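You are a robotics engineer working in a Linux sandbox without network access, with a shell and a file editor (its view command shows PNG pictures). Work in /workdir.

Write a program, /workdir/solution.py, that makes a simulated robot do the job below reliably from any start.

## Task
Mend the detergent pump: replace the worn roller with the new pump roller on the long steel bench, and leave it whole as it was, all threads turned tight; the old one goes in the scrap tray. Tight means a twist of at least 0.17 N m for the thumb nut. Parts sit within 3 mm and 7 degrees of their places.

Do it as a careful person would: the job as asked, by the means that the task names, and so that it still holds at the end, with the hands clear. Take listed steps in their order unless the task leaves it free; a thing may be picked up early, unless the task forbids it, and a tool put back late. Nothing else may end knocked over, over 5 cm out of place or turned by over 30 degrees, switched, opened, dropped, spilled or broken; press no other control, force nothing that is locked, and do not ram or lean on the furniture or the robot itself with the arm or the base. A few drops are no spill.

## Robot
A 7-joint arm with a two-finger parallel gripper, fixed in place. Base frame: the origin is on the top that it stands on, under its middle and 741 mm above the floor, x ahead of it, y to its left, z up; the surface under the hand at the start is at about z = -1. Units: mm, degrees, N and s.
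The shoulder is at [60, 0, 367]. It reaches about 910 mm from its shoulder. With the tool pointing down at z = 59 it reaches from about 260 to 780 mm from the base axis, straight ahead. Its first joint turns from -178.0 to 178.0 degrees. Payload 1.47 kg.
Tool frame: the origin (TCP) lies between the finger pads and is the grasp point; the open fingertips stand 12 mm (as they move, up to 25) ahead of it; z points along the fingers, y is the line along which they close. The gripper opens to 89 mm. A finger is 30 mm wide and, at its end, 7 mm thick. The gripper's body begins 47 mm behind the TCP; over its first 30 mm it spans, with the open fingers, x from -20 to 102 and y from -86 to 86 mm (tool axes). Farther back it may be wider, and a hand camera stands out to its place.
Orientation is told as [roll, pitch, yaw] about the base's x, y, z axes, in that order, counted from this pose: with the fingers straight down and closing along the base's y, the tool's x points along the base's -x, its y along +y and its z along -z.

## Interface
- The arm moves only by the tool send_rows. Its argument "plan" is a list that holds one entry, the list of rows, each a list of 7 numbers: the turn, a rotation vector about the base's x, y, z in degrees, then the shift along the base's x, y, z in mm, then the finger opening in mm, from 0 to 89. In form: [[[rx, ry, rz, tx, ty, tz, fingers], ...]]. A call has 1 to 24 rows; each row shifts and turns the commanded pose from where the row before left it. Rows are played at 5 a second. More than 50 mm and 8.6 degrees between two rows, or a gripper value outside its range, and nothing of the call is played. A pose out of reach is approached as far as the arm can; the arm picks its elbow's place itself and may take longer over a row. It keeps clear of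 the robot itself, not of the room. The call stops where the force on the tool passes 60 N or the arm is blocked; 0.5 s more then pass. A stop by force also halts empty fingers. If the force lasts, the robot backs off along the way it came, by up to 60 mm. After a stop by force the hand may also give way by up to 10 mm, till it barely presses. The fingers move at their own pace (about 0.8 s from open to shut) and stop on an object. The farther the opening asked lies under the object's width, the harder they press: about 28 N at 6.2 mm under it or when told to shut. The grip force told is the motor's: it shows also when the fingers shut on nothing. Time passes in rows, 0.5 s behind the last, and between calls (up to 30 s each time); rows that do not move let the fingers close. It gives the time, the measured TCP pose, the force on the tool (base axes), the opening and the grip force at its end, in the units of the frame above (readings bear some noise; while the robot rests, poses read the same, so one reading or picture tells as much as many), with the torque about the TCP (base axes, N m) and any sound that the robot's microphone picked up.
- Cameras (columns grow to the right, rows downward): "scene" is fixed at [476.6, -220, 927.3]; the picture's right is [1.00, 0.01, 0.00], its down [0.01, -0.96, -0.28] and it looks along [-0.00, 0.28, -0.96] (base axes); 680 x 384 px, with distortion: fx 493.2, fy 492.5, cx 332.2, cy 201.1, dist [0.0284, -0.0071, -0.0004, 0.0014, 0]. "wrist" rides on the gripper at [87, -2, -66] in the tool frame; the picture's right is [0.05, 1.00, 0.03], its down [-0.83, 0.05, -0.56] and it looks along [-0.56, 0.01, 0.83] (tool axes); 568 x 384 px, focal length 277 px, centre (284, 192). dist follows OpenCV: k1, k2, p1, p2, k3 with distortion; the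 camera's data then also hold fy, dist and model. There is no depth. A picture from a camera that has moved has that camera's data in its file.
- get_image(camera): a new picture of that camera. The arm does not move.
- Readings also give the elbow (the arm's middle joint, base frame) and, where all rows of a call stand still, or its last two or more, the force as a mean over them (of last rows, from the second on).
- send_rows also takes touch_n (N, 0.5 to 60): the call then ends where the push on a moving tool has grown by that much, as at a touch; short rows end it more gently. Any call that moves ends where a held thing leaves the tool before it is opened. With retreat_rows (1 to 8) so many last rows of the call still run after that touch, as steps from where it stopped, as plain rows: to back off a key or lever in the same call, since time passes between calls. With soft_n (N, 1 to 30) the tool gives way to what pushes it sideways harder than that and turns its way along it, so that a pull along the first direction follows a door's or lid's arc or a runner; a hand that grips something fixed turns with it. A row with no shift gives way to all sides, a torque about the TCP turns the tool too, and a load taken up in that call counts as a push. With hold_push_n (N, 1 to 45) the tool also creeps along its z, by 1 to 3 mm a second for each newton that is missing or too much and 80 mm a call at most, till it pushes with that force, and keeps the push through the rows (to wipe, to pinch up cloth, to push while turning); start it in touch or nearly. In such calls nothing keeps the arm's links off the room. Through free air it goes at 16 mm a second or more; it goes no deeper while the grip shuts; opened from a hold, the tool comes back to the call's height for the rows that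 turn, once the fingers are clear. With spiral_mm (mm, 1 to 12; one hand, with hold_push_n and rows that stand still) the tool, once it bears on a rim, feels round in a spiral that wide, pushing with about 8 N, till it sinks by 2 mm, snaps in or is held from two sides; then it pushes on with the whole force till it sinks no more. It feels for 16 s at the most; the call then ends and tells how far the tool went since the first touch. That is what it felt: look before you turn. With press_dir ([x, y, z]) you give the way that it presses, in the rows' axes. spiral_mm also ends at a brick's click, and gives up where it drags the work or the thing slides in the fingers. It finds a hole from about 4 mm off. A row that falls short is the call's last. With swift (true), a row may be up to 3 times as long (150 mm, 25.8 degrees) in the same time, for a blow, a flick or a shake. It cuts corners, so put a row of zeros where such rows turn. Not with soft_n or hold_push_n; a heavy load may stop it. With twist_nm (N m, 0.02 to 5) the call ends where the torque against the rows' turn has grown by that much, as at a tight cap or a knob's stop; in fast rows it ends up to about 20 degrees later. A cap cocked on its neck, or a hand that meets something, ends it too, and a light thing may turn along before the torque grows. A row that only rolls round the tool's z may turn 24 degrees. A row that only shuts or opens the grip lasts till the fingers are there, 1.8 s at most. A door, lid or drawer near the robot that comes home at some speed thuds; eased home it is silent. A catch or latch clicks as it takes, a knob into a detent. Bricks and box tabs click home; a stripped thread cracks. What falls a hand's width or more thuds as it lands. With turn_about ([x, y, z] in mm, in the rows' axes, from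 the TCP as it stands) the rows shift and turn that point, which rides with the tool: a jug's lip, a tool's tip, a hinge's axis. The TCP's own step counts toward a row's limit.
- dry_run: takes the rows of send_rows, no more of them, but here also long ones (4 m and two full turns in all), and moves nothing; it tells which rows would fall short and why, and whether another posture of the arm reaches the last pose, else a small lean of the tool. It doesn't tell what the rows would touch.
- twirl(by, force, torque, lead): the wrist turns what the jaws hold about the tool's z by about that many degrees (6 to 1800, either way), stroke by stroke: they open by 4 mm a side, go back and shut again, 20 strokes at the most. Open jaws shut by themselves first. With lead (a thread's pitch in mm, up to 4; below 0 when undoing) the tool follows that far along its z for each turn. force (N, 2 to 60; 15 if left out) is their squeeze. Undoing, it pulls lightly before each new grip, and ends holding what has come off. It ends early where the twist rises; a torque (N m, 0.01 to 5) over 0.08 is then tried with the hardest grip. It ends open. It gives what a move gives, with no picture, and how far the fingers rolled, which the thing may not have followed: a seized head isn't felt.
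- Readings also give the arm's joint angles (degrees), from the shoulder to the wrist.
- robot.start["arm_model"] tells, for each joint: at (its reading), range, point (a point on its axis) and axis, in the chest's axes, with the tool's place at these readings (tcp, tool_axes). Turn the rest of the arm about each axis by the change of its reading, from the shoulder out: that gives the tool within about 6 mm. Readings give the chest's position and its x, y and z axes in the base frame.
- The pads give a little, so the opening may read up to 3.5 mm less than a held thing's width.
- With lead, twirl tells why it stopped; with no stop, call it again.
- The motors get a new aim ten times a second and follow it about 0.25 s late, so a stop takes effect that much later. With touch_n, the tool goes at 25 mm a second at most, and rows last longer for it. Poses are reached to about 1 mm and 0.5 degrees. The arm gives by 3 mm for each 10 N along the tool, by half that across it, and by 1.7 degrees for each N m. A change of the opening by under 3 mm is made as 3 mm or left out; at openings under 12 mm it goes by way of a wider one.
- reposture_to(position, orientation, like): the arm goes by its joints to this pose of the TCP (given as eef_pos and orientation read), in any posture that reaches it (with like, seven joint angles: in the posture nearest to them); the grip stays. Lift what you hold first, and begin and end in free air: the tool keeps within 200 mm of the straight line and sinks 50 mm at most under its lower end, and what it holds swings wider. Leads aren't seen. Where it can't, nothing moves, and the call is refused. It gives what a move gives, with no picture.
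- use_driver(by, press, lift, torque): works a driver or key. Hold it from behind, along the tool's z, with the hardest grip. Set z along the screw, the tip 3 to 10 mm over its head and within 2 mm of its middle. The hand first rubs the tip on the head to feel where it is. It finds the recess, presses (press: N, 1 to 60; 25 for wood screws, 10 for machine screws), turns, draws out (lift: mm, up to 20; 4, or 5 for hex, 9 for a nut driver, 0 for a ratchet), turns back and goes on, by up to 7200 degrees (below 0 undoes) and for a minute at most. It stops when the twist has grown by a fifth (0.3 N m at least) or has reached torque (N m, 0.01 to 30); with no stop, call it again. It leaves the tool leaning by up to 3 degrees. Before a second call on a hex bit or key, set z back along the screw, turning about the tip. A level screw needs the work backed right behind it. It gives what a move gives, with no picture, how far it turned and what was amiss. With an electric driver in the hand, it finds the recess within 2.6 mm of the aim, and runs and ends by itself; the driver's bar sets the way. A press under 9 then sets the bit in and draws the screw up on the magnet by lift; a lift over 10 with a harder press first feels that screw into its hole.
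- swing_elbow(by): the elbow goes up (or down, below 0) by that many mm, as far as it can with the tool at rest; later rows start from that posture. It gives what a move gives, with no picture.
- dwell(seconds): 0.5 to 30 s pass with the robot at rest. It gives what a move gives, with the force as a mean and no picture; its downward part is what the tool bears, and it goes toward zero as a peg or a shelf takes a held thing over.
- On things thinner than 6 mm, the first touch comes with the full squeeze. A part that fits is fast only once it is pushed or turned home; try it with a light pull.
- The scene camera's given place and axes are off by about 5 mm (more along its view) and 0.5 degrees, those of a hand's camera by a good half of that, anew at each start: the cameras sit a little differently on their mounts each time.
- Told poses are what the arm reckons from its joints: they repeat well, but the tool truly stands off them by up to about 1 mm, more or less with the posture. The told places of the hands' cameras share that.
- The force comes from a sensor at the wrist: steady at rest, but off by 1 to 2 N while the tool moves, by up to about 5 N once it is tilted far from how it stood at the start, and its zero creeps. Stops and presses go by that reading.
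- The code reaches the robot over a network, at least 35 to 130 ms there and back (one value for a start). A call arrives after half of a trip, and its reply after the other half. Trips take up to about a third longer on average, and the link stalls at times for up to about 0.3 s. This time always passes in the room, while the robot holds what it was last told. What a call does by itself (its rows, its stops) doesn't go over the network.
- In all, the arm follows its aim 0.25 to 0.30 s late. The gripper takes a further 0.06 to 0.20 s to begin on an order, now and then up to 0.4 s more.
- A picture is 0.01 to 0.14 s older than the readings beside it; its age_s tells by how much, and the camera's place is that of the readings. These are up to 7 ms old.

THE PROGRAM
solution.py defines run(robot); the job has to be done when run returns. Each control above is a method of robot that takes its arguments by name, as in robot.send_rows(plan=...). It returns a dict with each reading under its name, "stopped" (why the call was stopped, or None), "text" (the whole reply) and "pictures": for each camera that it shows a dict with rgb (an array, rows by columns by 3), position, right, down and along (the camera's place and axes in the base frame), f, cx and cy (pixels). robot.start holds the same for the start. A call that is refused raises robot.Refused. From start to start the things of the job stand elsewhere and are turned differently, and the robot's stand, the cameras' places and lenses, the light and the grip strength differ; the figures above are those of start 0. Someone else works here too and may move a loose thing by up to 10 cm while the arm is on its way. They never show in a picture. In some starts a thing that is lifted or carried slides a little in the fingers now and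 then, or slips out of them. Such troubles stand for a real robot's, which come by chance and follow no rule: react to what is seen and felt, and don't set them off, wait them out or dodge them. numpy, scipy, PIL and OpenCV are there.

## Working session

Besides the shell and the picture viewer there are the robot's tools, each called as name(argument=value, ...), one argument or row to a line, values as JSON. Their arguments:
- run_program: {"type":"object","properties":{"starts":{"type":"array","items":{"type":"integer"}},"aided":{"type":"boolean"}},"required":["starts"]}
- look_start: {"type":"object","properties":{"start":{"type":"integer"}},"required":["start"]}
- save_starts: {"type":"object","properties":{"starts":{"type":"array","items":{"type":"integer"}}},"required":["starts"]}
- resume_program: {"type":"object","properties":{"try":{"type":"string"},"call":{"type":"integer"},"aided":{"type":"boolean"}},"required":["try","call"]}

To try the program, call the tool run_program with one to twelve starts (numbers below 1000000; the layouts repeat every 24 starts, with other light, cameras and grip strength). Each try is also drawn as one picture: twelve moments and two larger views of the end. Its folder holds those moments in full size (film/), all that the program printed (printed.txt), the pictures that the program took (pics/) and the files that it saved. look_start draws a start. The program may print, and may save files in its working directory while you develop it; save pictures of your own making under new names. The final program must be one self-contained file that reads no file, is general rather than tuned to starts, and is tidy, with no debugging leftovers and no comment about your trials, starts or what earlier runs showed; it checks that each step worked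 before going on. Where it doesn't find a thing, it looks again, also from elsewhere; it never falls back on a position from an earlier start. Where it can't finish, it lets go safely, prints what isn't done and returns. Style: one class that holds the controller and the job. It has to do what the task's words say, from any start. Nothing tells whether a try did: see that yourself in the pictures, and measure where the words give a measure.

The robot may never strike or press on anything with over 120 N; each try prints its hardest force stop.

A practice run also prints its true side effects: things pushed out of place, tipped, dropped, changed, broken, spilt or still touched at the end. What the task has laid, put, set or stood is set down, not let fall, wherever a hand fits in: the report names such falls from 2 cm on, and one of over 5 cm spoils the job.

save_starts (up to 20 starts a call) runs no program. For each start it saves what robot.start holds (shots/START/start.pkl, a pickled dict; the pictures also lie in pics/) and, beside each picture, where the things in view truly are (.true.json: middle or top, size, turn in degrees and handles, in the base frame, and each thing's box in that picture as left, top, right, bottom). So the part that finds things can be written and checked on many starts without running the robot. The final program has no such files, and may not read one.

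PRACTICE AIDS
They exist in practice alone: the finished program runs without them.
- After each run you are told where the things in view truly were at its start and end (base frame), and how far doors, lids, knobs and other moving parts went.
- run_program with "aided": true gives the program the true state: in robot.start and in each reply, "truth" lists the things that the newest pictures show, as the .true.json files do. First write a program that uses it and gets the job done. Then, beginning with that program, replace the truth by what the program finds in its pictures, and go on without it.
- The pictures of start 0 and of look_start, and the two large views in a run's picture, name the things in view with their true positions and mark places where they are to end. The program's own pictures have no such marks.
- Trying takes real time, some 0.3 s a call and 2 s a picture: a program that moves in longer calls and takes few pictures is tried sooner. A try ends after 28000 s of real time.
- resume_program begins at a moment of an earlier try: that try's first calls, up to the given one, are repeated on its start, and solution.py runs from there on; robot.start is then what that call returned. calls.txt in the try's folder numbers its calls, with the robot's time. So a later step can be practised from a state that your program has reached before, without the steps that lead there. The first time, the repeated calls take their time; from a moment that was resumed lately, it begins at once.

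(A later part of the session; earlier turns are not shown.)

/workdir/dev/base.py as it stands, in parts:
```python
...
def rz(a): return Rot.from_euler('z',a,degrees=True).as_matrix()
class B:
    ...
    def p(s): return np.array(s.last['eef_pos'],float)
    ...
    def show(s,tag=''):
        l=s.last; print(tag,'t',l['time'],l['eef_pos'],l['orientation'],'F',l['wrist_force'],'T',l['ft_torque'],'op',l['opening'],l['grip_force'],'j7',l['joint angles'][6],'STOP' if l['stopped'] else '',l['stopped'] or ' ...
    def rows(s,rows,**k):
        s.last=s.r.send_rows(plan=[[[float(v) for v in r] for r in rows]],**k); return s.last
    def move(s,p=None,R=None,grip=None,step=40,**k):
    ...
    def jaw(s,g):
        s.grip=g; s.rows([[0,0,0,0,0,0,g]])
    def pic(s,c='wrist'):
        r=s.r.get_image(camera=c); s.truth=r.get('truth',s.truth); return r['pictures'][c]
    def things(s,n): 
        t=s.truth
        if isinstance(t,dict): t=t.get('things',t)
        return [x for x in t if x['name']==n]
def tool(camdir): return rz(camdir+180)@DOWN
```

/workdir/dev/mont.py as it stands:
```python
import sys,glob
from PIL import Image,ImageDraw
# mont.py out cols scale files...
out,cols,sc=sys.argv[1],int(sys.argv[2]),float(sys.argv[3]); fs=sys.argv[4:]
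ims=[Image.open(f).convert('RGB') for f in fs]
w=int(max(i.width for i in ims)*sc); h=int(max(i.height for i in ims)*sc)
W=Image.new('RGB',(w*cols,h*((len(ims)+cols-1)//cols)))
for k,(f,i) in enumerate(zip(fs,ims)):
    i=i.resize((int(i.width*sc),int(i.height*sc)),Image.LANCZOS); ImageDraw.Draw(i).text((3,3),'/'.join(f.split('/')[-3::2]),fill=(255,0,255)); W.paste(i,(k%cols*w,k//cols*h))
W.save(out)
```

View /workdir/dev/a.png

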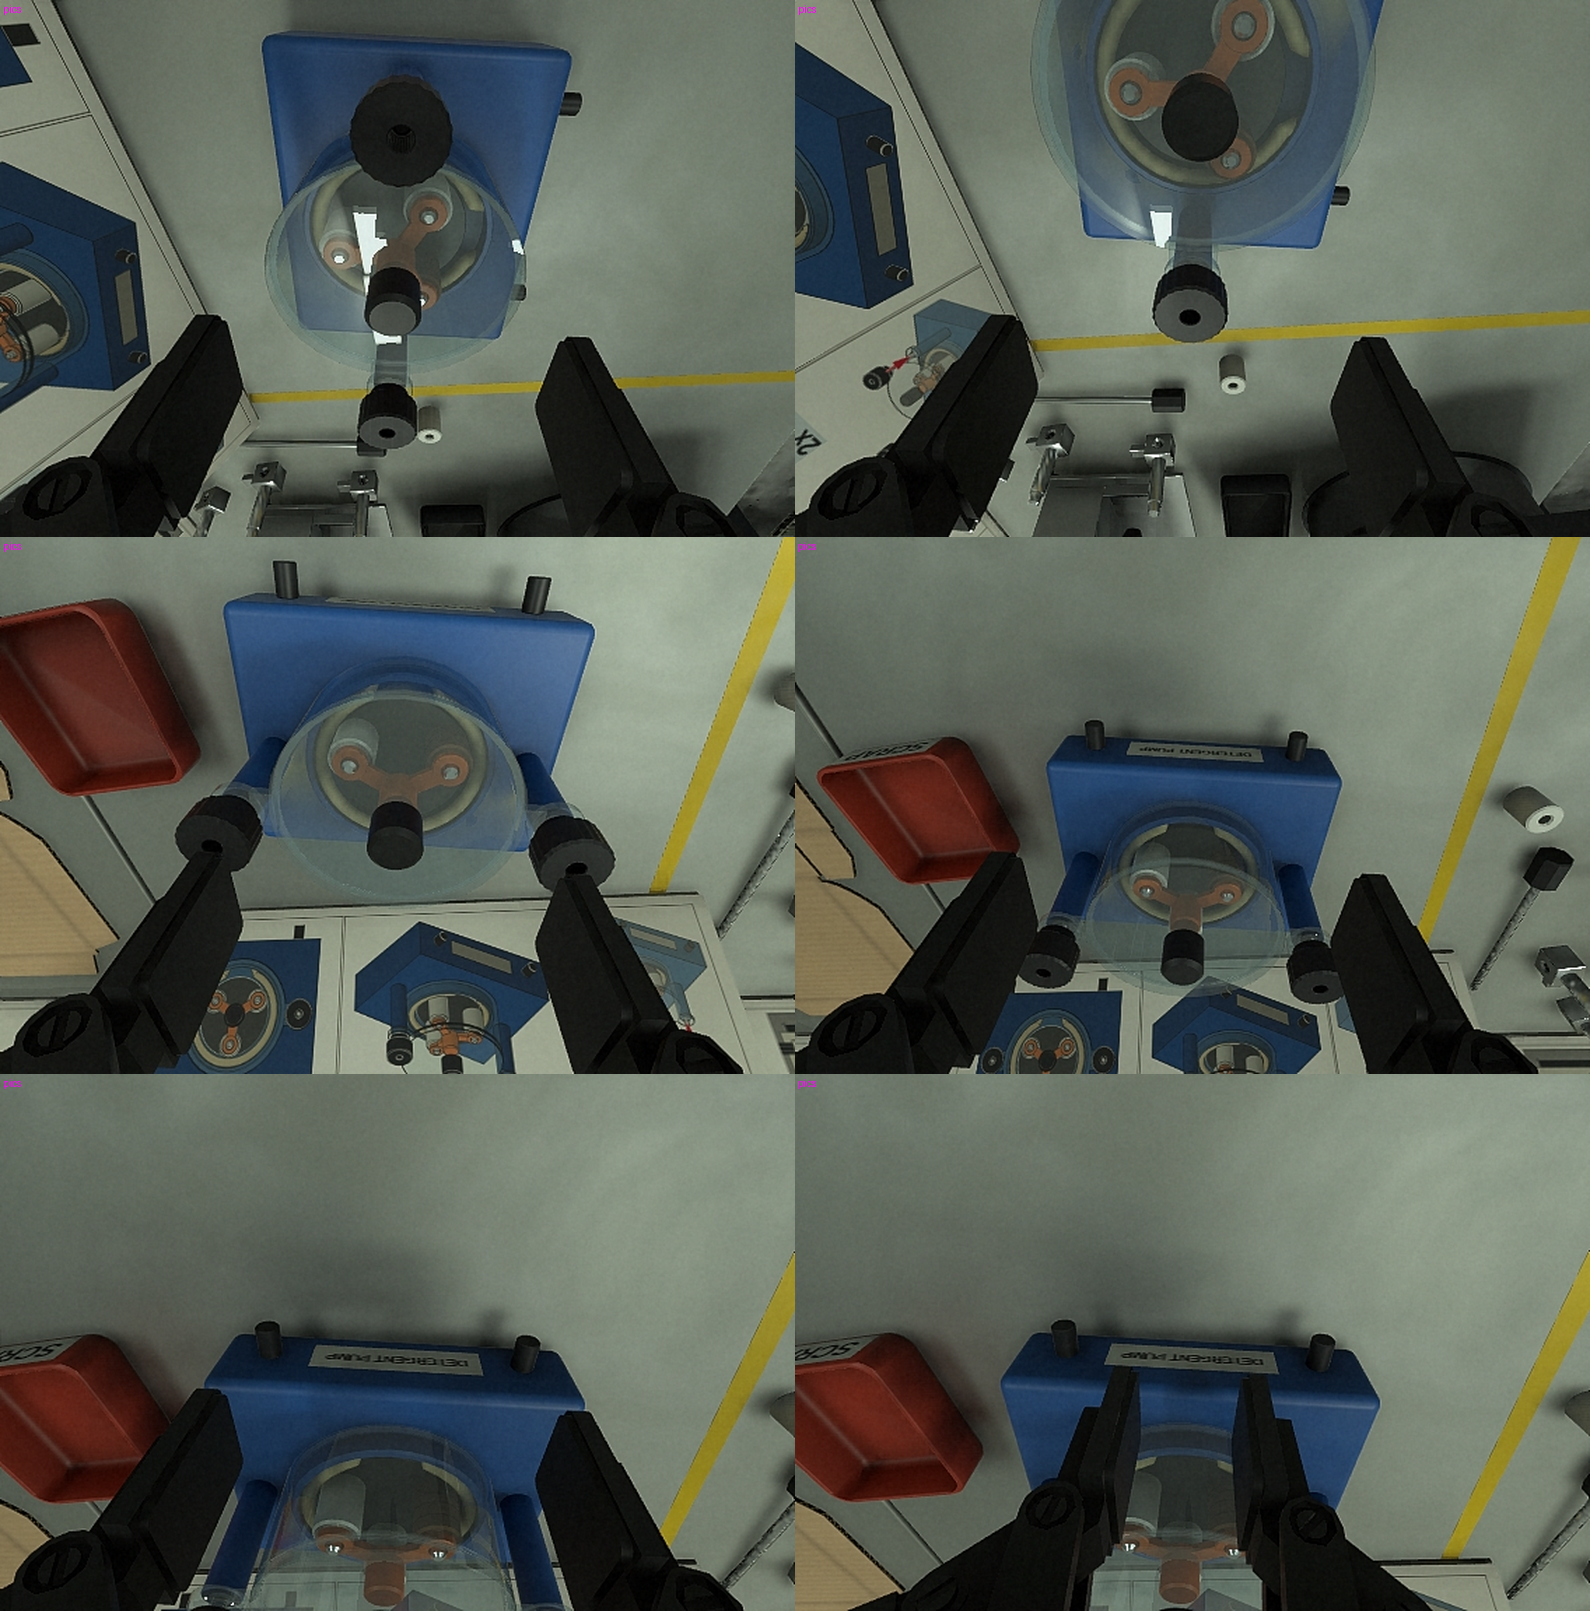

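```bash
cd /workdir && sed -i "s/'chest position','chest axes')/'chest position','chest axes',\"joints allow a turn about the tool's z of\")/" dev/base.py && cat dev/base.py > solution.py; cat >> solution.py <<'E'
def run(robot):
    b=B(robot)
    c=b.things('pump cover')[0]; C=np.array(c['centre']); yaw=c['yaw']; P=rz(yaw)
    nuts=b.things('thumb nut')
    at=lambda x,y,z: np.r_[C[:2],0]+P@[x,y,z]
    cmd=b.p.copy()
    def rel(d,n=1,tag='',z=0):
        nonlocal cmd
        d=np.array(d,float); b.rows([[0,0,0,*(d/n),b.grip]]*n+[[0,0,0,0,0,0,b.grip]]*z); cmd=cmd+d
        print(tag,np.round(d,1),'err',np.round(b.p-cmd,1),b.last['orientation'],b.last['joint angles'])
    b.move(at(0,-150,340),tool(yaw)); cmd=at(0,-150,340)
    rel([0,0,-200],5)
    for d in ([0,0,-10],[0,0,-10],[0,0,-10],[0,0,10],[0,0,10],[5,0,0],[5,0,0],[-5,0,0],[-5,0,0],[0,5,0],[0,5,0],[0,-5,0],[0,-5,0]): rel(d)
    for i in range(6): rel([0.4,0,0])
    for i in range(6): rel([0,0.4,0])
    for i in range(3): rel([0,0,-10],10,'slow')
    for i in range(2): rel([0,0,-10],1,'z',4)
    for g in (0,20,30,45):
        b.move(at(0,-150,35),grip=g); b.jaw(g)
        b.rows([[0,0,0,0,0,-1,g]]*20,touch_n=3); b.show('touch')
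        b.rows([[0,0,0,0,0,0,g]]*2); b.show('  rest')
        b.rows([[0,0,0,0,0,5,g]]*2); b.show('  up10')
    b.move(at(0,-150,170))
    n=np.array(nuts[1]['centre'])
    b.move([*n[:2],170],grip=40); b.move([*n[:2],121]); b.show('atnut'); b.pic()
    for i in range(3):
        b.last=robot.twirl(by=-1800,force=20,lead=-1.25); b.show('twirl'); print(b.last.keys()); b.pic(); print(b.things('thumb nut'))
        if b.last['grip_force']>3: break
E
```

```text
(no output)
```

run_program(
  starts=[0],
  aided=true,
)

```text
start 0: the program ran to its end; ended at 208 s after 60 calls; force stops 0; side effects: dose nut1 is still touched; picture: runs/004_start0/film.png
truly, at the start (base frame, mm): pump roller middle [280.0, 119.0, 10.0], turned 138.0 degrees; pump roller middle [493.0, 58.0, 56.0], turned -22.0 degrees; pump roller middle [487.0, 97.0, 56.0], turned -22.0 degrees; roller retainer middle [481.0, 81.0, 76.0], turned -22.0 degrees; pump cover middle [479.0, 76.0, 75.0], turned -22.0 degrees; thumb nut middle [424.0, 98.0, 102.0], turned 1.0 degrees; thumb nut middle [534.0, 54.0, 102.0], turned 7.0 degrees; worn roller middle [456.0, 73.0, 56.0], turned -22.0 degrees; scrap tray top [629.0, 10.0, 3.0], turned -10.0 degrees
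truly, at the end (base frame, mm): pump roller middle [493.0, 58.0, 56.0], turned -22.0 degrees; roller retainer middle [481.0, 81.0, 76.0], turned -22.0 degrees; pump cover middle [479.0, 76.0, 75.0], turned -22.0 degrees; thumb nut middle [424.0, 98.0, 102.0], turned 1.0 degrees; thumb nut middle [534.0, 54.0, 111.0], turned 47.0 degrees; worn roller middle [456.0, 73.0, 56.0], turned -22.0 degrees; scrap tray top [629.0, 10.0, 3.0], turned -10.0 degrees; detergent pump middle [475.0, 66.0, 49.0], turned -22.0 degrees; scrap tray middle [629.0, 10.0, 13.0], turned -10.0 degrees; pizza box left back ear middle [742.0, 20.0, 0.0], turned to 0.0 degrees (shut 90.0, open 0.0); leaflet middle [541.0, 307.0, 131.0], turned -14.0 degrees; pizza box left side middle [716.0, -85.0, 0.0], turned to 0.0 degrees (shut 90.0, open 0.0); pizza box left lid wing middle [775.0, 121.0, 0.0], turned to 0.0 degrees (shut 90.0, open 0.0); pizza box left front ear middle [691.0, -191.0, 0.0], turned to 0.0 degrees (shut 90.0, open 0.0); pivot pin middle [280.0, 246.0, 5.0], turned -104.0 degrees; pizza box back wall middle [842.0, -4.0, 0.0], turned to -0.0 degrees (shut 90.0, open 0.0)
truly, parts that move: pizza box left side turns from 90 (shut) to 0 (open) degrees: 0 at the start, 0 to 0 on the way, 0 at the end; pizza box left front ear turns from 90 (shut) to 0 (open) degrees: 0 at the start, 0 to 0 on the way, 0 at the end; pizza box left back ear turns from 90 (shut) to 0 (open) degrees: 0 at the start, 0 to 0 on the way, 0 at the end; pizza box left lid wing turns from 90 (shut) to 0 (open) degrees: 0 at the start, 0 to 0 on the way, 0 at the end; pizza box back wall turns from 90 (shut) to 0 (open) degrees: -0 at the start, -0 to -0 on the way, -0 at the end
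 158.0] F [0.1, -0.2, 0.1] T [0.02, -0.01, 0.01] op 29.9 0.1 j7 16.2   ['mean force: [0.21, -0.15, 0.12]']
  up10 t 60.4 [422.7, -63.1, 33.1] [-0.1, 0.1, 158.0] F [0.0, -0.1, -0.2] T [0.02, -0.02, 0.0] op 29.9 0.0 j7 16.0   []
touch t 66.3 [423.1, -63.4, 22.1] [-0.1, 0.1, 158.0] F [0.0, -0.1, 0.2] T [-0.02, -0.03, 0.0] op 44.7 0.0 j7 16.2 STOP stopped in row 16: the force on the tool changed by as much as was asked; the commanded pose now lies on the row's line, as far along as the tool got ["stopped in row 16: the force on the tool changed by as much as was asked; the commanded pose now lies on the row's line, as far along as the tool got"]
  rest t 67.3 [422.9, -63.2, 22.1] [-0.1, 0.1, 158.0] F [0.1, -0.1, 0.4] T [-0.01, 0.0, 0.0] op 44.7 0.1 j7 16.2   ['mean force: [0.22, -0.1, 0.37]']
  up10 t 68.3 [422.5, -63.5, 31.8] [-0.1, 0.1, 158.0] F [0.1, 0.0, 0.0] T [0.0, 0.0, 0.01] op 44.7 0.0 j7 16.0   []
atnut t 72.6 [533.5, 54.1, 121.8] [0.0, 0.0, 158.1] F [0.1, 0.0, 0.0] T [0.01, 0.0, 0.01] op 40.0 0.0 j7 33.5   []
twirl t 138.1 [533.8, 54.0, 124.3] [-0.2, -0.2, 18.2] F [0.1, -0.1, -0.3] T [0.01, 0.01, 0.0] op 37.7 0.1 j7 -168.0   ['mean force: [-0.02, -0.06, -0.18]', 'fingers rolled: -940.0', 'strokes: 6']
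dict_keys(['stopped', 'text', 'time', 'eef_pos', 'orientation', 'wrist_force', 'mean force', 'ft_torque', 'opening', 'grip_force', 'joint angles', 'elbow', 'chest position', 'chest axes', 'fingers rolled', 'strokes', 'truth', 'pictures'])
[{'name': 'thumb nut', 'centre': [424.0, 98.0, 102.0], 'size': [25.0, 25.0, 19.0], 'yaw': 1.0, 'tilt': 0, 'foot_top_z': [92.0, 111.0]}, {'name': 'thumb nut', 'centre': [534.0, 54.0, 104.0], 'size': [25.0, 25.0, 19.0], 'yaw': -133.0, 'tilt': 0, 'foot_top_z': [95.0, 114.0]}]
twirl t 208.0 [533.6, 53.2, 132.3] [0.6, 0.2, 18.4] F [0.2, 0.1, 0.0] T [-0.02, 0.02, 0.0] op 24.7 27.8 j7 -172.0 STOP it has come off its thread and is still held ['fingers rolled: -900.0', 'strokes: 6', 'stopped: it has come off its thread and is still held']
dict_keys(['stopped', 'text', 'time', 'eef_pos', 'orientation', 'wrist_force', 'ft_torque', 'opening', 'grip_force', 'joint angles', 'elbow', 'chest position', 'chest axes', 'fingers rolled', 'strokes', 'truth', 'pictures'])
[{'name': 'thumb nut', 'centre': [424.0, 98.0, 102.0], 'size': [25.0, 25.0, 19.0], 'yaw': 1.0, 'tilt': 0, 'foot_top_z': [92.0, 111.0]}, {'name': 'thumb nut', 'centre': [534.0, 54.0, 111.0], 'size': [25.0, 25.0, 19.0], 'yaw': 47.0, 'tilt': 0, 'foot_top_z': [102.0, 121.0]}]
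```

```bash
cd /workdir/runs; cat $(ls -d * | tail -1)/printed.txt | cut -c1-330 | head -46
```

```text
 [   0.    0. -200.] err [ 0.9 -0.2 -0.3] [0.1, -0.2, 158.1] [-15.5, 3.3, 5.6, 149.7, -0.8, 27.2, 12.7]
 [  0.   0. -10.] err [ 0.3  0.2 -0.7] [0.1, -0.1, 158.1] [-15.5, 5.1, 5.5, 149.9, -1.4, 25.1, 13.1]
 [  0.   0. -10.] err [ 1.2 -0.  -0.7] [0.1, -0.1, 158.2] [-15.4, 7.2, 5.3, 149.9, -1.9, 23.1, 13.5]
 [  0.   0. -10.] err [ 0.8 -0.  -1. ] [0.1, -0.1, 158.1] [-15.2, 9.1, 5.0, 149.9, -2.4, 21.1, 13.9]
 [ 0.  0. 10.] err [ 0.9 -0.1 -0.3] [0.1, 0.0, 158.1] [-15.3, 7.0, 5.2, 149.9, -1.8, 23.1, 13.4]
 [ 0.  0. 10.] err [ 0.7  0.1 -1.1] [0.1, 0.0, 158.1] [-15.4, 5.2, 5.4, 149.9, -1.3, 24.9, 13.1]
 [5. 0. 0.] err [ 0.4 -0.1 -0.8] [0.1, -0.1, 158.1] [-15.2, 5.9, 5.3, 148.9, -1.5, 25.3, 13.3]
 [5. 0. 0.] err [ 1.1 -0.1 -0.9] [0.1, -0.1, 158.1] [-15.1, 6.7, 5.3, 147.8, -1.6, 25.6, 13.5]
 [-5.  0.  0.] err [ 0.3 -0.  -1. ] [0.1, 0.0, 158.1] [-15.2, 5.9, 5.3, 149.0, -1.5, 25.2, 13.3]
 [-5.  0.  0.] err [ 1.3 -0.1 -1. ] [0.1, 0.0, 158.1] [-15.3, 5.3, 5.3, 149.8, -1.3, 25.0, 13.1]
 [0. 5. 0.] err [ 0.5 -0.4 -1. ] [0.1, 0.0, 158.1] [-14.9, 5.1, 5.6, 150.1, -1.4, 24.9, 13.8]
 [0. 5. 0.] err [ 1.   0.3 -1. ] [0.1, 0.0, 158.1] [-14.3, 5.1, 5.9, 150.2, -1.5, 24.9, 14.7]
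 [ 0. -5.  0.] err [ 1.   0.4 -1. ] [0.1, -0.1, 158.1] [-14.8, 5.2, 5.6, 150.0, -1.3, 24.9, 13.9]
 [ 0. -5.  0.] err [ 1.1 -0.1 -1. ] [0.1, -0.1, 158.1] [-15.2, 5.3, 5.2, 149.8, -1.3, 24.9, 13.0]
 [0.4 0.  0. ] err [ 0.7 -0.  -1. ] [0.1, -0.1, 158.1] [-15.2, 5.3, 5.2, 149.9, -1.3, 24.9, 13.1]
 [0.4 0.  0. ] err [1.3 0.1 0. ] [0.1, 0.0, 158.1] [-15.2, 5.3, 5.2, 149.6, -1.3, 25.2, 13.1]
 [0.4 0.  0. ] err [ 0.8  0.1 -0.1] [0.1, -0.1, 158.1] [-15.2, 5.3, 5.2, 149.7, -1.3, 25.2, 13.1]
 [0.4 0.  0. ] err [ 0.4 -0.  -0.1] [0.1, -0.1, 158.1] [-15.2, 5.3, 5.2, 149.7, -1.3, 25.2, 13.1]
 [0.4 0.  0. ] err [ 0.9 -0.1 -0.1] [0.1, -0.1, 158.1] [-15.2, 5.4, 5.2, 149.4, -1.3, 25.2, 13.1]
 [0.4 0.  0. ] err [ 0.5 -0.1 -0.1] [0.1, -0.1, 158.1] [-15.2, 5.4, 5.2, 149.5, -1.3, 25.2, 13.1]
 [0.  0.4 0. ] err [ 0.5 -0.5 -0.1] [0.1, -0.1, 158.1] [-15.2, 5.4, 5.2, 149.5, -1.3, 25.2, 13.1]
 [0.  0.4 0. ] err [ 0.7  0.2 -0.2] [0.1, -0.1, 158.1] [-15.1, 5.4, 5.3, 149.5, -1.4, 25.2, 13.3]
 [0.  0.4 0. ] err [ 0.7 -0.2 -0.2] [0.1, -0.1, 158.1] [-15.1, 5.4, 5.3, 149.5, -1.4, 25.2, 13.3]
 [0.  0.4 0. ] err [ 0.7  0.5 -0.1] [0.1, 0.0, 158.1] [-15.0, 5.4, 5.3, 149.5, -1.4, 25.2, 13.4]
 [0.  0.4 0. ] err [ 0.7 -0.  -0.1] [0.1, -0.1, 158.1] [-15.0, 5.4, 5.3, 149.5, -1.4, 25.2, 13.4]
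 [0.  0.4 0. ] err [ 0.7 -0.4 -0.1] [0.1, -0.1, 158.1] [-15.0, 5.4, 5.3, 149.5, -1.4, 25.2, 13.4]
slow [  0.   0. -10.] err [ 0.8 -0.  -0.5] [0.1, -0.1, 158.1] [-14.8, 7.3, 5.2, 149.5, -1.9, 23.2, 13.9]
slow [  0.   0. -10.] err [ 0.7  0.5 -0.6] [0.1, -0.1, 158.1] [-14.7, 9.3, 4.9, 149.5, -2.4, 21.3, 14.4]
slow [  0.   0. -10.] err [ 1.2 -0.4 -0.9] [0.1, 0.0, 158.1] [-14.5, 11.5, 4.6, 149.3, -3.0, 19.4, 14.7]
z [  0.   0. -10.] err [ 0.7 -0.4 -0.3] [0.1, -0.1, 158.1] [-14.3, 13.4, 4.2, 149.2, -3.5, 17.6, 15.1]
z [  0.   0. -10.] err [ 0.6 -0.2 -0.5] [0.1, -0.1, 158.1] [-13.9, 15.5, 3.8, 149.0, -4.1, 15.7, 15.5]
touch t 43.2 [423.0, -62.6, 23.1] [-0.1, 0.0, 158.0] F [0.1, 0.0, -0.1] T [0.0, 0.02, 0.0] op 0.0 22.9 j7 16.5 STOP stopped in row 14: the force on the tool changed by as much as was asked; the commanded pose now lies on the row's line, as far along as the tool got ["stopped in row 14: the force on the tool changed by as much as
  rest t 44.3 [422.9, -62.5, 23.1] [-0.1, 0.0, 158.0] F [0.0, -0.1, -0.1] T [0.01, 0.0, 0.0] op 0.0 22.9 j7 16.5   ['mean force: [0.09, 0.0, -0.13]']
  up10 t 45.3 [423.1, -62.7, 32.9] [-0.1, 0.0, 158.0] F [0.2, -0.2, -0.2] T [0.03, 0.03, 0.0] op 0.0 22.7 j7 16.3   []
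touch t 50.7 [422.8, -63.6, 23.8] [-0.1, 0.0, 158.0] F [0.4, -0.1, -0.1] T [0.01, 0.03, 0.0] op 20.0 0.0 j7 16.3 STOP stopped in row 13: the force on the tool changed by as much as was asked; the commanded pose now lies on the row's line, as far along as the tool got ["stopped in row 13: the force on the tool changed by as much 
  rest t 51.7 [422.7, -63.6, 23.8] [-0.1, 0.0, 158.0] F [-0.1, -0.1, 0.0] T [0.01, -0.02, -0.01] op 20.0 0.0 j7 16.3   ['mean force: [0.07, -0.11, 0.0]']
  up10 t 52.7 [423.0, -62.6, 33.3] [-0.1, 0.1, 158.0] F [0.2, 0.0, -0.3] T [0.01, 0.02, 0.0] op 20.0 0.1 j7 16.2   []
touch t 58.4 [422.3, -63.6, 23.5] [-0.1, 0.1, 158.0] F [0.2, -0.2, 0.1] T [0.01, -0.01, 0.01] op 29.9 0.1 j7 16.2 STOP stopped in row 15: the force on the tool changed by as much as was asked; the commanded pose now lies on the row's line, as far along as the tool got ["stopped in row 15: the force on the tool changed by as much
  rest t 59.4 [422.1, -63.5, 23.5] [-0.1, 0.1, 158.0] F [0.1, -0.2, 0.1] T [0.02, -0.01, 0.01] op 29.9 0.1 j7 16.2   ['mean force: [0.21, -0.15, 0.12]']
  up10 t 60.4 [422.7, -63.1, 33.1] [-0.1, 0.1, 158.0] F [0.0, -0.1, -0.2] T [0.02, -0.02, 0.0] op 29.9 0.0 j7 16.0   []
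touch t 66.3 [423.1, -63.4, 22.1] [-0.1, 0.1, 158.0] F [0.0, -0.1, 0.2] T [-0.02, -0.03, 0.0] op 44.7 0.0 j7 16.2 STOP stopped in row 16: the force on the tool changed by as much as was asked; the commanded pose now lies on the row's line, as far along as the tool got ["stopped in row 16: the force on the tool changed by as much
  rest t 67.3 [422.9, -63.2, 22.1] [-0.1, 0.1, 158.0] F [0.1, -0.1, 0.4] T [-0.01, 0.0, 0.0] op 44.7 0.1 j7 16.2   ['mean force: [0.22, -0.1, 0.37]']
  up10 t 68.3 [422.5, -63.5, 31.8] [-0.1, 0.1, 158.0] F [0.1, 0.0, 0.0] T [0.0, 0.0, 0.01] op 44.7 0.0 j7 16.0   []
atnut t 72.6 [533.5, 54.1, 121.8] [0.0, 0.0, 158.1] F [0.1, 0.0, 0.0] T [0.01, 0.0, 0.01] op 40.0 0.0 j7 33.5   []
twirl t 138.1 [533.8, 54.0, 124.3] [-0.2, -0.2, 18.2] F [0.1, -0.1, -0.3] T [0.01, 0.01, 0.0] op 37.7 0.1 j7 -168.0   ['mean force: [-0.02, -0.06, -0.18]', 'fingers rolled: -940.0', 'strokes: 6']
dict_keys(['stopped', 'text', 'time', 'eef_pos', 'orientation', 'wrist_force', 'mean force', 'ft_torque', 'opening', 'grip_force', 'joint angles', 'elbow', 'chest position', 'chest axes', 'fingers rolled', 'strokes', 'truth', 'pictures'])
```

```bash
cd /workdir && cat dev/base.py > solution.py; cat >> solution.py <<'E'
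def run(robot):
    b=B(robot); b.grip=0
    C=np.array([479,76,0.]); yaw=-22; P=rz(yaw)
    at=lambda x,y,z: np.r_[C[:2],0]+P@[x,y,z]
    def turn(a):
        n=int(np.ceil(abs(a)/24)); b.rows([[0,0,a/n,0,0,0,b.grip]]*n)
    def down(d,f=3):
        b.rows([[0,0,0,0,0,-d/10,b.grip]]*10,touch_n=f); b.last['stopped']=b.last['stopped'] and 'touch'; b.last['text']=''; b.show('down')
    def views(x,y,z):
        b.move(at(x,y,z),tool(yaw)); b.pic()
    b.move(b.p+[0,0,40]); turn(-220); b.show(); b.pic()
    b.move(at(40,-130,170),tool(yaw)); b.move(at(40,-130,40)); b.pic(); down(20); b.jaw(45); b.move(at(40,-130,70)); b.pic(); b.move(at(40,-130,170))
    b.move(at(-59.3,0,170)); b.move(at(-59.3,0,121)); turn(-100)
    for i in range(3):
        b.last=robot.twirl(by=-1800,force=20,lead=-1.0); b.show('twirl'); b.pic(); print(b.things('thumb nut'))
        if b.last['grip_force']>3: break
    b.grip=0
    b.move(b.p+[0,0,40]); turn(b.last['joint angles'][6]-33)
    b.move(at(-20,-130,170),tool(yaw)); b.move(at(-20,-130,40)); down(20); b.jaw(45);b.move(at(-20,-130,170))
    b.move(at(0,0,170),grip=60); views(0,0,140); views(-40,0,140); views(60,0,140);b.move(at(0,0,140),grip=40)
    b.move(at(0,0,120)); b.jaw(0); b.show('knob'); b.pic(); b.move(at(0,0,200),step=10); b.show('up'); b.pic(); b.pic('scene')
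    b.move(at(0,-230,200)); b.move(at(0,-230,90)); b.pic(); down(20); b.jaw(60); views(0,-230,110); b.move(at(0,-230,170))
    b.move(at(0,0,170)); views(0,0,130); views(-50,0,130); b.move(at(0,0,130),tool(yaw-90)); b.pic(); b.move(at(0,-60,110)); b.pic(); print(b.truth)
E
```

```text
(no output)
```

resume_program(
  try="004_start0",
  call=59,
  aided=true,
)

```text
start 0: the program ran to its end; ended at 387 s after 56 calls; force stops 0; side effects: none; picture: runs/005_start0/film.png
truly, at the start (base frame, mm): pump roller middle [280.0, 119.0, 10.0], turned 138.0 degrees; pump roller middle [493.0, 58.0, 56.0], turned -22.0 degrees; pump roller middle [487.0, 97.0, 56.0], turned -22.0 degrees; roller retainer middle [481.0, 81.0, 76.0], turned -22.0 degrees; pump cover middle [479.0, 76.0, 75.0], turned -22.0 degrees; thumb nut middle [424.0, 98.0, 102.0], turned 1.0 degrees; thumb nut middle [534.0, 54.0, 102.0], turned 7.0 degrees; worn roller middle [456.0, 73.0, 56.0], turned -22.0 degrees; scrap tray top [629.0, 10.0, 3.0], turned -10.0 degrees
truly, at the end (base frame, mm): pump roller middle [280.0, 119.0, 10.0], turned 138.0 degrees; pump roller middle [493.0, 58.0, 56.0], turned -22.0 degrees; pump roller middle [487.0, 97.0, 56.0], turned -22.0 degrees; roller retainer middle [481.0, 81.0, 76.0], turned -22.0 degrees; pump cover middle [392.0, -139.0, 33.0], turned -22.0 degrees; thumb nut middle [412.0, -37.0, 8.0], turned 103.0 degrees; thumb nut middle [467.0, -58.0, 8.0], turned -173.0 degrees; worn roller middle [456.0, 73.0, 56.0], turned -22.0 degrees; scrap tray top [629.0, 10.0, 3.0], turned -10.0 degrees; detergent pump middle [475.0, 66.0, 49.0], turned -22.0 degrees; scrap tray middle [629.0, 10.0, 13.0], turned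 -10.0 degrees; pivot pin middle [280.0, 246.0, 5.0], turned -104.0 degrees; leaflet middle [541.0, 307.0, 131.0], turned -14.0 degrees; pizza box left side middle [716.0, -85.0, 0.0], turned to 0.0 degrees (shut 90.0, open 0.0); pizza box left back ear middle [742.0, 20.0, 0.0], turned to 0.0 degrees (shut 90.0, open 0.0); pizza box left front ear middle [691.0, -191.0, 0.0], turned to 0.0 degrees (shut 90.0, open 0.0)
truly, parts that move: pizza box left side turns from 90 (shut) to 0 (open) degrees: 0 at the start, 0 to 0 on the way, 0 at the end; pizza box left front ear turns from 90 (shut) to 0 (open) degrees: 0 at the start, 0 to 0 on the way, 0 at the end; pizza box left back ear turns from 90 (shut) to 0 (open) degrees: 0 at the start, 0 to 0 on the way, 0 at the end; pizza box left lid wing turns from 90 (shut) to 0 (open) degrees: 0 at the start, 0 to 0 on the way, 0 at the end
 76.0, 199.8] [0.0, 0.0, 157.7] F [0.4, 0.1, -1.0] T [-0.03, 0.07, -0.02] op 19.2 28.5 j7 16.7   []
down t 375.3 [392.0, -139.2, 78.4] [0.1, 0.0, 157.7] F [0.1, 0.5, 1.6] T [-0.03, 0.0, -0.01] op 19.2 27.8 j7 28.8 STOP touch ['']
[{'name': 'pump roller', 'centre': [280.0, 119.0, 10.0], 'size': [19.0, 19.0, 23.0], 'yaw': 138.0, 'tilt': 0, 'foot_top_z': [-1.0, 22.0]}, {'name': 'pump roller', 'centre': [493.0, 58.0, 56.0], 'size': [19.0, 19.0, 23.0], 'yaw': -22.0, 'tilt': 0, 'foot_top_z': [44.0, 67.0]}, {'name': 'pump roller', 'centre': [487.0, 97.0, 56.0], 'size': [19.0, 19.0, 23.0], 'yaw': -22.0, 'tilt': 0, 'foot_top_z': [44.0, 67.0]}, {'name': 'roller retainer', 'centre': [481.0, 81.0, 76.0], 'size': [54.0, 48.0, 16.0], 'yaw': -22.0, 'tilt': 0, 'foot_top_z': [67.0, 84.0]}, {'name': 'pump cover', 'centre': [392.0, -139.0, 33.0], 'size': [139.0, 95.0, 68.0], 'yaw': -22.0, 'tilt': 0, 'foot_top_z':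 [-1.0, 66.0]}, {'name': 'thumb nut', 'centre': [412.0, -37.0, 8.0], 'size': [25.0, 25.0, 19.0], 'yaw': 103.0, 'tilt': 0, 'foot_top_z': [-1.0, 18.0]}, {'name': 'thumb nut', 'centre': [467.0, -58.0, 8.0], 'size': [25.0, 25.0, 19.0], 'yaw': -173.0, 'tilt': 0, 'foot_top_z': [-1.0, 18.0]}, {'name': 'worn roller', 'centre': [456.0, 73.0, 56.0], 'size': [19.0, 19.0, 23.0], 'yaw': -22.0, 'tilt': 0, 'foot_top_z': [44.0, 67.0]}, {'name': 'scrap tray', 'top': [629.0, 10.0, 3.0], 'size': [74.0, 84.0], 'yaw': -10.0}, {'name': 'detergent pump', 'centre': [475.0, 66.0, 49.0], 'size': [149.0, 132.0, 100.0], 'yaw': -22.0, 'tilt': 0, 'foot_top_z': [-1.0, 98.0]}, {'name': 'scrap tray', 'centre': [629.0, 10.0, 13.0], 'size': [80.0, 90.0, 28.0], 'yaw': -10.0, 'tilt': 0, 'foot_top_z': [-1.0, 27.0]}, {'name': 'pivot pin', 'centre': [280.0, 246.0, 5.0], 'size': [167.0, 18.0, 18.0], 'yaw': -104.0, 'tilt': 3, 'foot_top_z': [-8.0, 17.0]}, {'name': 'leaflet', 'centre': [541.0, 307.0, 131.0], 'size': [420.0, 193.0, 265.0], 'yaw': -14.0, 'tilt': 0, 'foot_top_z': [-1.0, 264.0]}, {'name': 'pizza box left side', 'centre': [716.0, -85.0, 0.0], 'moves': 'turns', 'axis': [0.23, 0.97, 0.0], 'pivot': [735.0, -89.0, 0.0], 'now': 0.0, 'shut_open': [90.0, 0.0]}, {'name': 'pizza box left back ear', 'centre': [742.0, 20.0, 0.0], 'handles': [[753.0, 33.0, 0.0]], 'moves': 'turns', 'axis': [0.97, -0.23, 0.0], 'pivot': [736.0, -1.0, 0.0], 'now': 0.0, 'shut_open': [90.0, 0.0]}, {'name': 'draw lever', 'centre': [202.0, 217.0, 31.0], 'size': [20.0, 38.0, 64.0], 'yaw': -11.0, 'tilt': 0, 'foot_top_z': [-1.0, 63.0]}]
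```

```bash
cd /workdir/runs; d=$(ls -d * | tail -1); cat $d/printed.txt | cut -c1-330 | head -20; ls $d/pics/*.png
```

```text
 t 211.4 [533.7, 52.6, 172.9] [0.4, 0.2, 158.3] F [0.0, -0.3, 0.2] T [0.04, -0.01, 0.0] op 24.7 27.8 j7 33.2   []
down t 216.5 [467.8, -58.7, 29.2] [0.2, 0.1, 158.1] F [0.0, -0.2, 0.4] T [0.0, -0.02, 0.0] op 24.7 27.7 j7 23.7 STOP touch ['']
twirl t 289.5 [424.1, 98.0, 122.7] [-0.6, 0.0, 8.2] F [0.3, 0.0, 0.1] T [0.0, 0.05, 0.0] op 37.7 0.1 j7 -162.8   ['mean force: [0.25, 0.04, -0.06]', 'fingers rolled: -1030.0', 'strokes: 6']
[{'name': 'thumb nut', 'centre': [424.0, 98.0, 105.0], 'size': [25.0, 25.0, 19.0], 'yaw': -48.0, 'tilt': 0, 'foot_top_z': [95.0, 114.0]}, {'name': 'thumb nut', 'centre': [467.0, -58.0, 8.0], 'size': [25.0, 25.0, 19.0], 'yaw': -173.0, 'tilt': 0, 'foot_top_z': [-1.0, 18.0]}]
twirl t 346.0 [424.1, 98.5, 130.0] [-0.5, -0.2, 39.2] F [0.5, 0.2, -0.1] T [-0.03, 0.07, -0.01] op 24.4 28.2 j7 -172.2 STOP it has come off its thread and is still held ['fingers rolled: -750.0', 'strokes: 5', 'stopped: it has come off its thread and is still held']
[{'name': 'thumb nut', 'centre': [424.0, 98.0, 112.0], 'size': [25.0, 25.0, 19.0], 'yaw': -16.0, 'tilt': 1, 'foot_top_z': [102.0, 121.0]}, {'name': 'thumb nut', 'centre': [467.0, -58.0, 8.0], 'size': [25.0, 25.0, 19.0], 'yaw': -173.0, 'tilt': 0, 'foot_top_z': [-1.0, 18.0]}]
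down t 354.9 [411.7, -37.0, 26.6] [0.0, 0.0, 157.8] F [0.1, 0.1, 0.3] T [-0.03, 0.06, -0.01] op 24.4 28.0 j7 -33.6 STOP touch ['']
knob t 365.7 [479.3, 76.1, 120.9] [0.1, 0.0, 157.7] F [0.2, 0.0, 0.0] T [-0.03, 0.02, -0.02] op 19.2 27.5 j7 3.1   ['mean force: [0.52, -0.03, 0.01]']
up t 368.0 [479.7, 76.0, 199.8] [0.0, 0.0, 157.7] F [0.4, 0.1, -1.0] T [-0.03, 0.07, -0.02] op 19.2 28.5 j7 16.7   []
down t 375.3 [392.0, -139.2, 78.4] [0.1, 0.0, 157.7] F [0.1, 0.5, 1.6] T [-0.03, 0.0, -0.01] op 19.2 27.8 j7 28.8 STOP touch ['']
[{'name': 'pump roller', 'centre': [280.0, 119.0, 10.0], 'size': [19.0, 19.0, 23.0], 'yaw': 138.0, 'tilt': 0, 'foot_top_z': [-1.0, 22.0]}, {'name': 'pump roller', 'centre': [493.0, 58.0, 56.0], 'size': [19.0, 19.0, 23.0], 'yaw': -22.0, 'tilt': 0, 'foot_top_z': [44.0, 67.0]}, {'name': 'pump roller', 'centre': [487.0, 97.0, 56.0],
005_start0/pics/077_wrist.png
005_start0/pics/080_wrist.png
005_start0/pics/084_wrist.png
005_start0/pics/092_wrist.png
005_start0/pics/095_wrist.png
005_start0/pics/105_wrist.png
005_start0/pics/107_wrist.png
005_start0/pics/109_wrist.png
005_start0/pics/114_wrist.png
005_start0/pics/116_wrist.png
005_start0/pics/117_scene.png
005_start0/pics/120_wrist.png
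005_start0/pics/124_wrist.png
005_start0/pics/128_wrist.png
005_start0/pics/130_wrist.png
005_start0/pics/132_wrist.png
005_start0/pics/134_wrist.png
```

```bash
cd /workdir/runs/005_start0/pics; python3 /workdir/dev/mont.py /workdir/dev/a.png 2 1.4 077_wrist.png 084_wrist.png 105_wrist.png 107_wrist.png 116_wrist.png 124_wrist.png;  python3 /workdir/dev/mont.py /workdir/dev/b.png 2 1.6 128_wrist.png 130_wrist.png 132_wrist.png 134_wrist.png; ls -l --time-style=full-iso .. ../../004_start0 ../../003_start0 | cut -c30-
```

```text
344 1970-01-01 00:00:00.000000000 +0000 calls.txt
096 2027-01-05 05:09:55.796145954 +0000 film
722 1970-01-01 00:00:00.000000000 +0000 film.png
096 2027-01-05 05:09:39.209124078 +0000 pics
048 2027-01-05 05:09:39.216145441 +0000 printed.txt
554 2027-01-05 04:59:20.965885701 +0000 solution.py



602 1970-01-01 00:00:00.000000000 +0000 calls.txt
096 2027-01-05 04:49:28.184107997 +0000 film
669 1970-01-01 00:00:00.000000000 +0000 film.png
096 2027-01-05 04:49:23.708342792 +0000 pics
697 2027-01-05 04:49:23.308107847 +0000 printed.txt
905 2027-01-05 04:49:03.111842599 +0000 solution.py



181 1970-01-01 00:00:00.000000000 +0000 calls.txt
096 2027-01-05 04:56:48.320121606 +0000 film
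178 1970-01-01 00:00:00.000000000 +0000 film.png
096 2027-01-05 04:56:32.233638082 +0000 pics
413 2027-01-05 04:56:32.240121109 +0000 printed.txt
403 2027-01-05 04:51:12.422682684 +0000 solution.py
```

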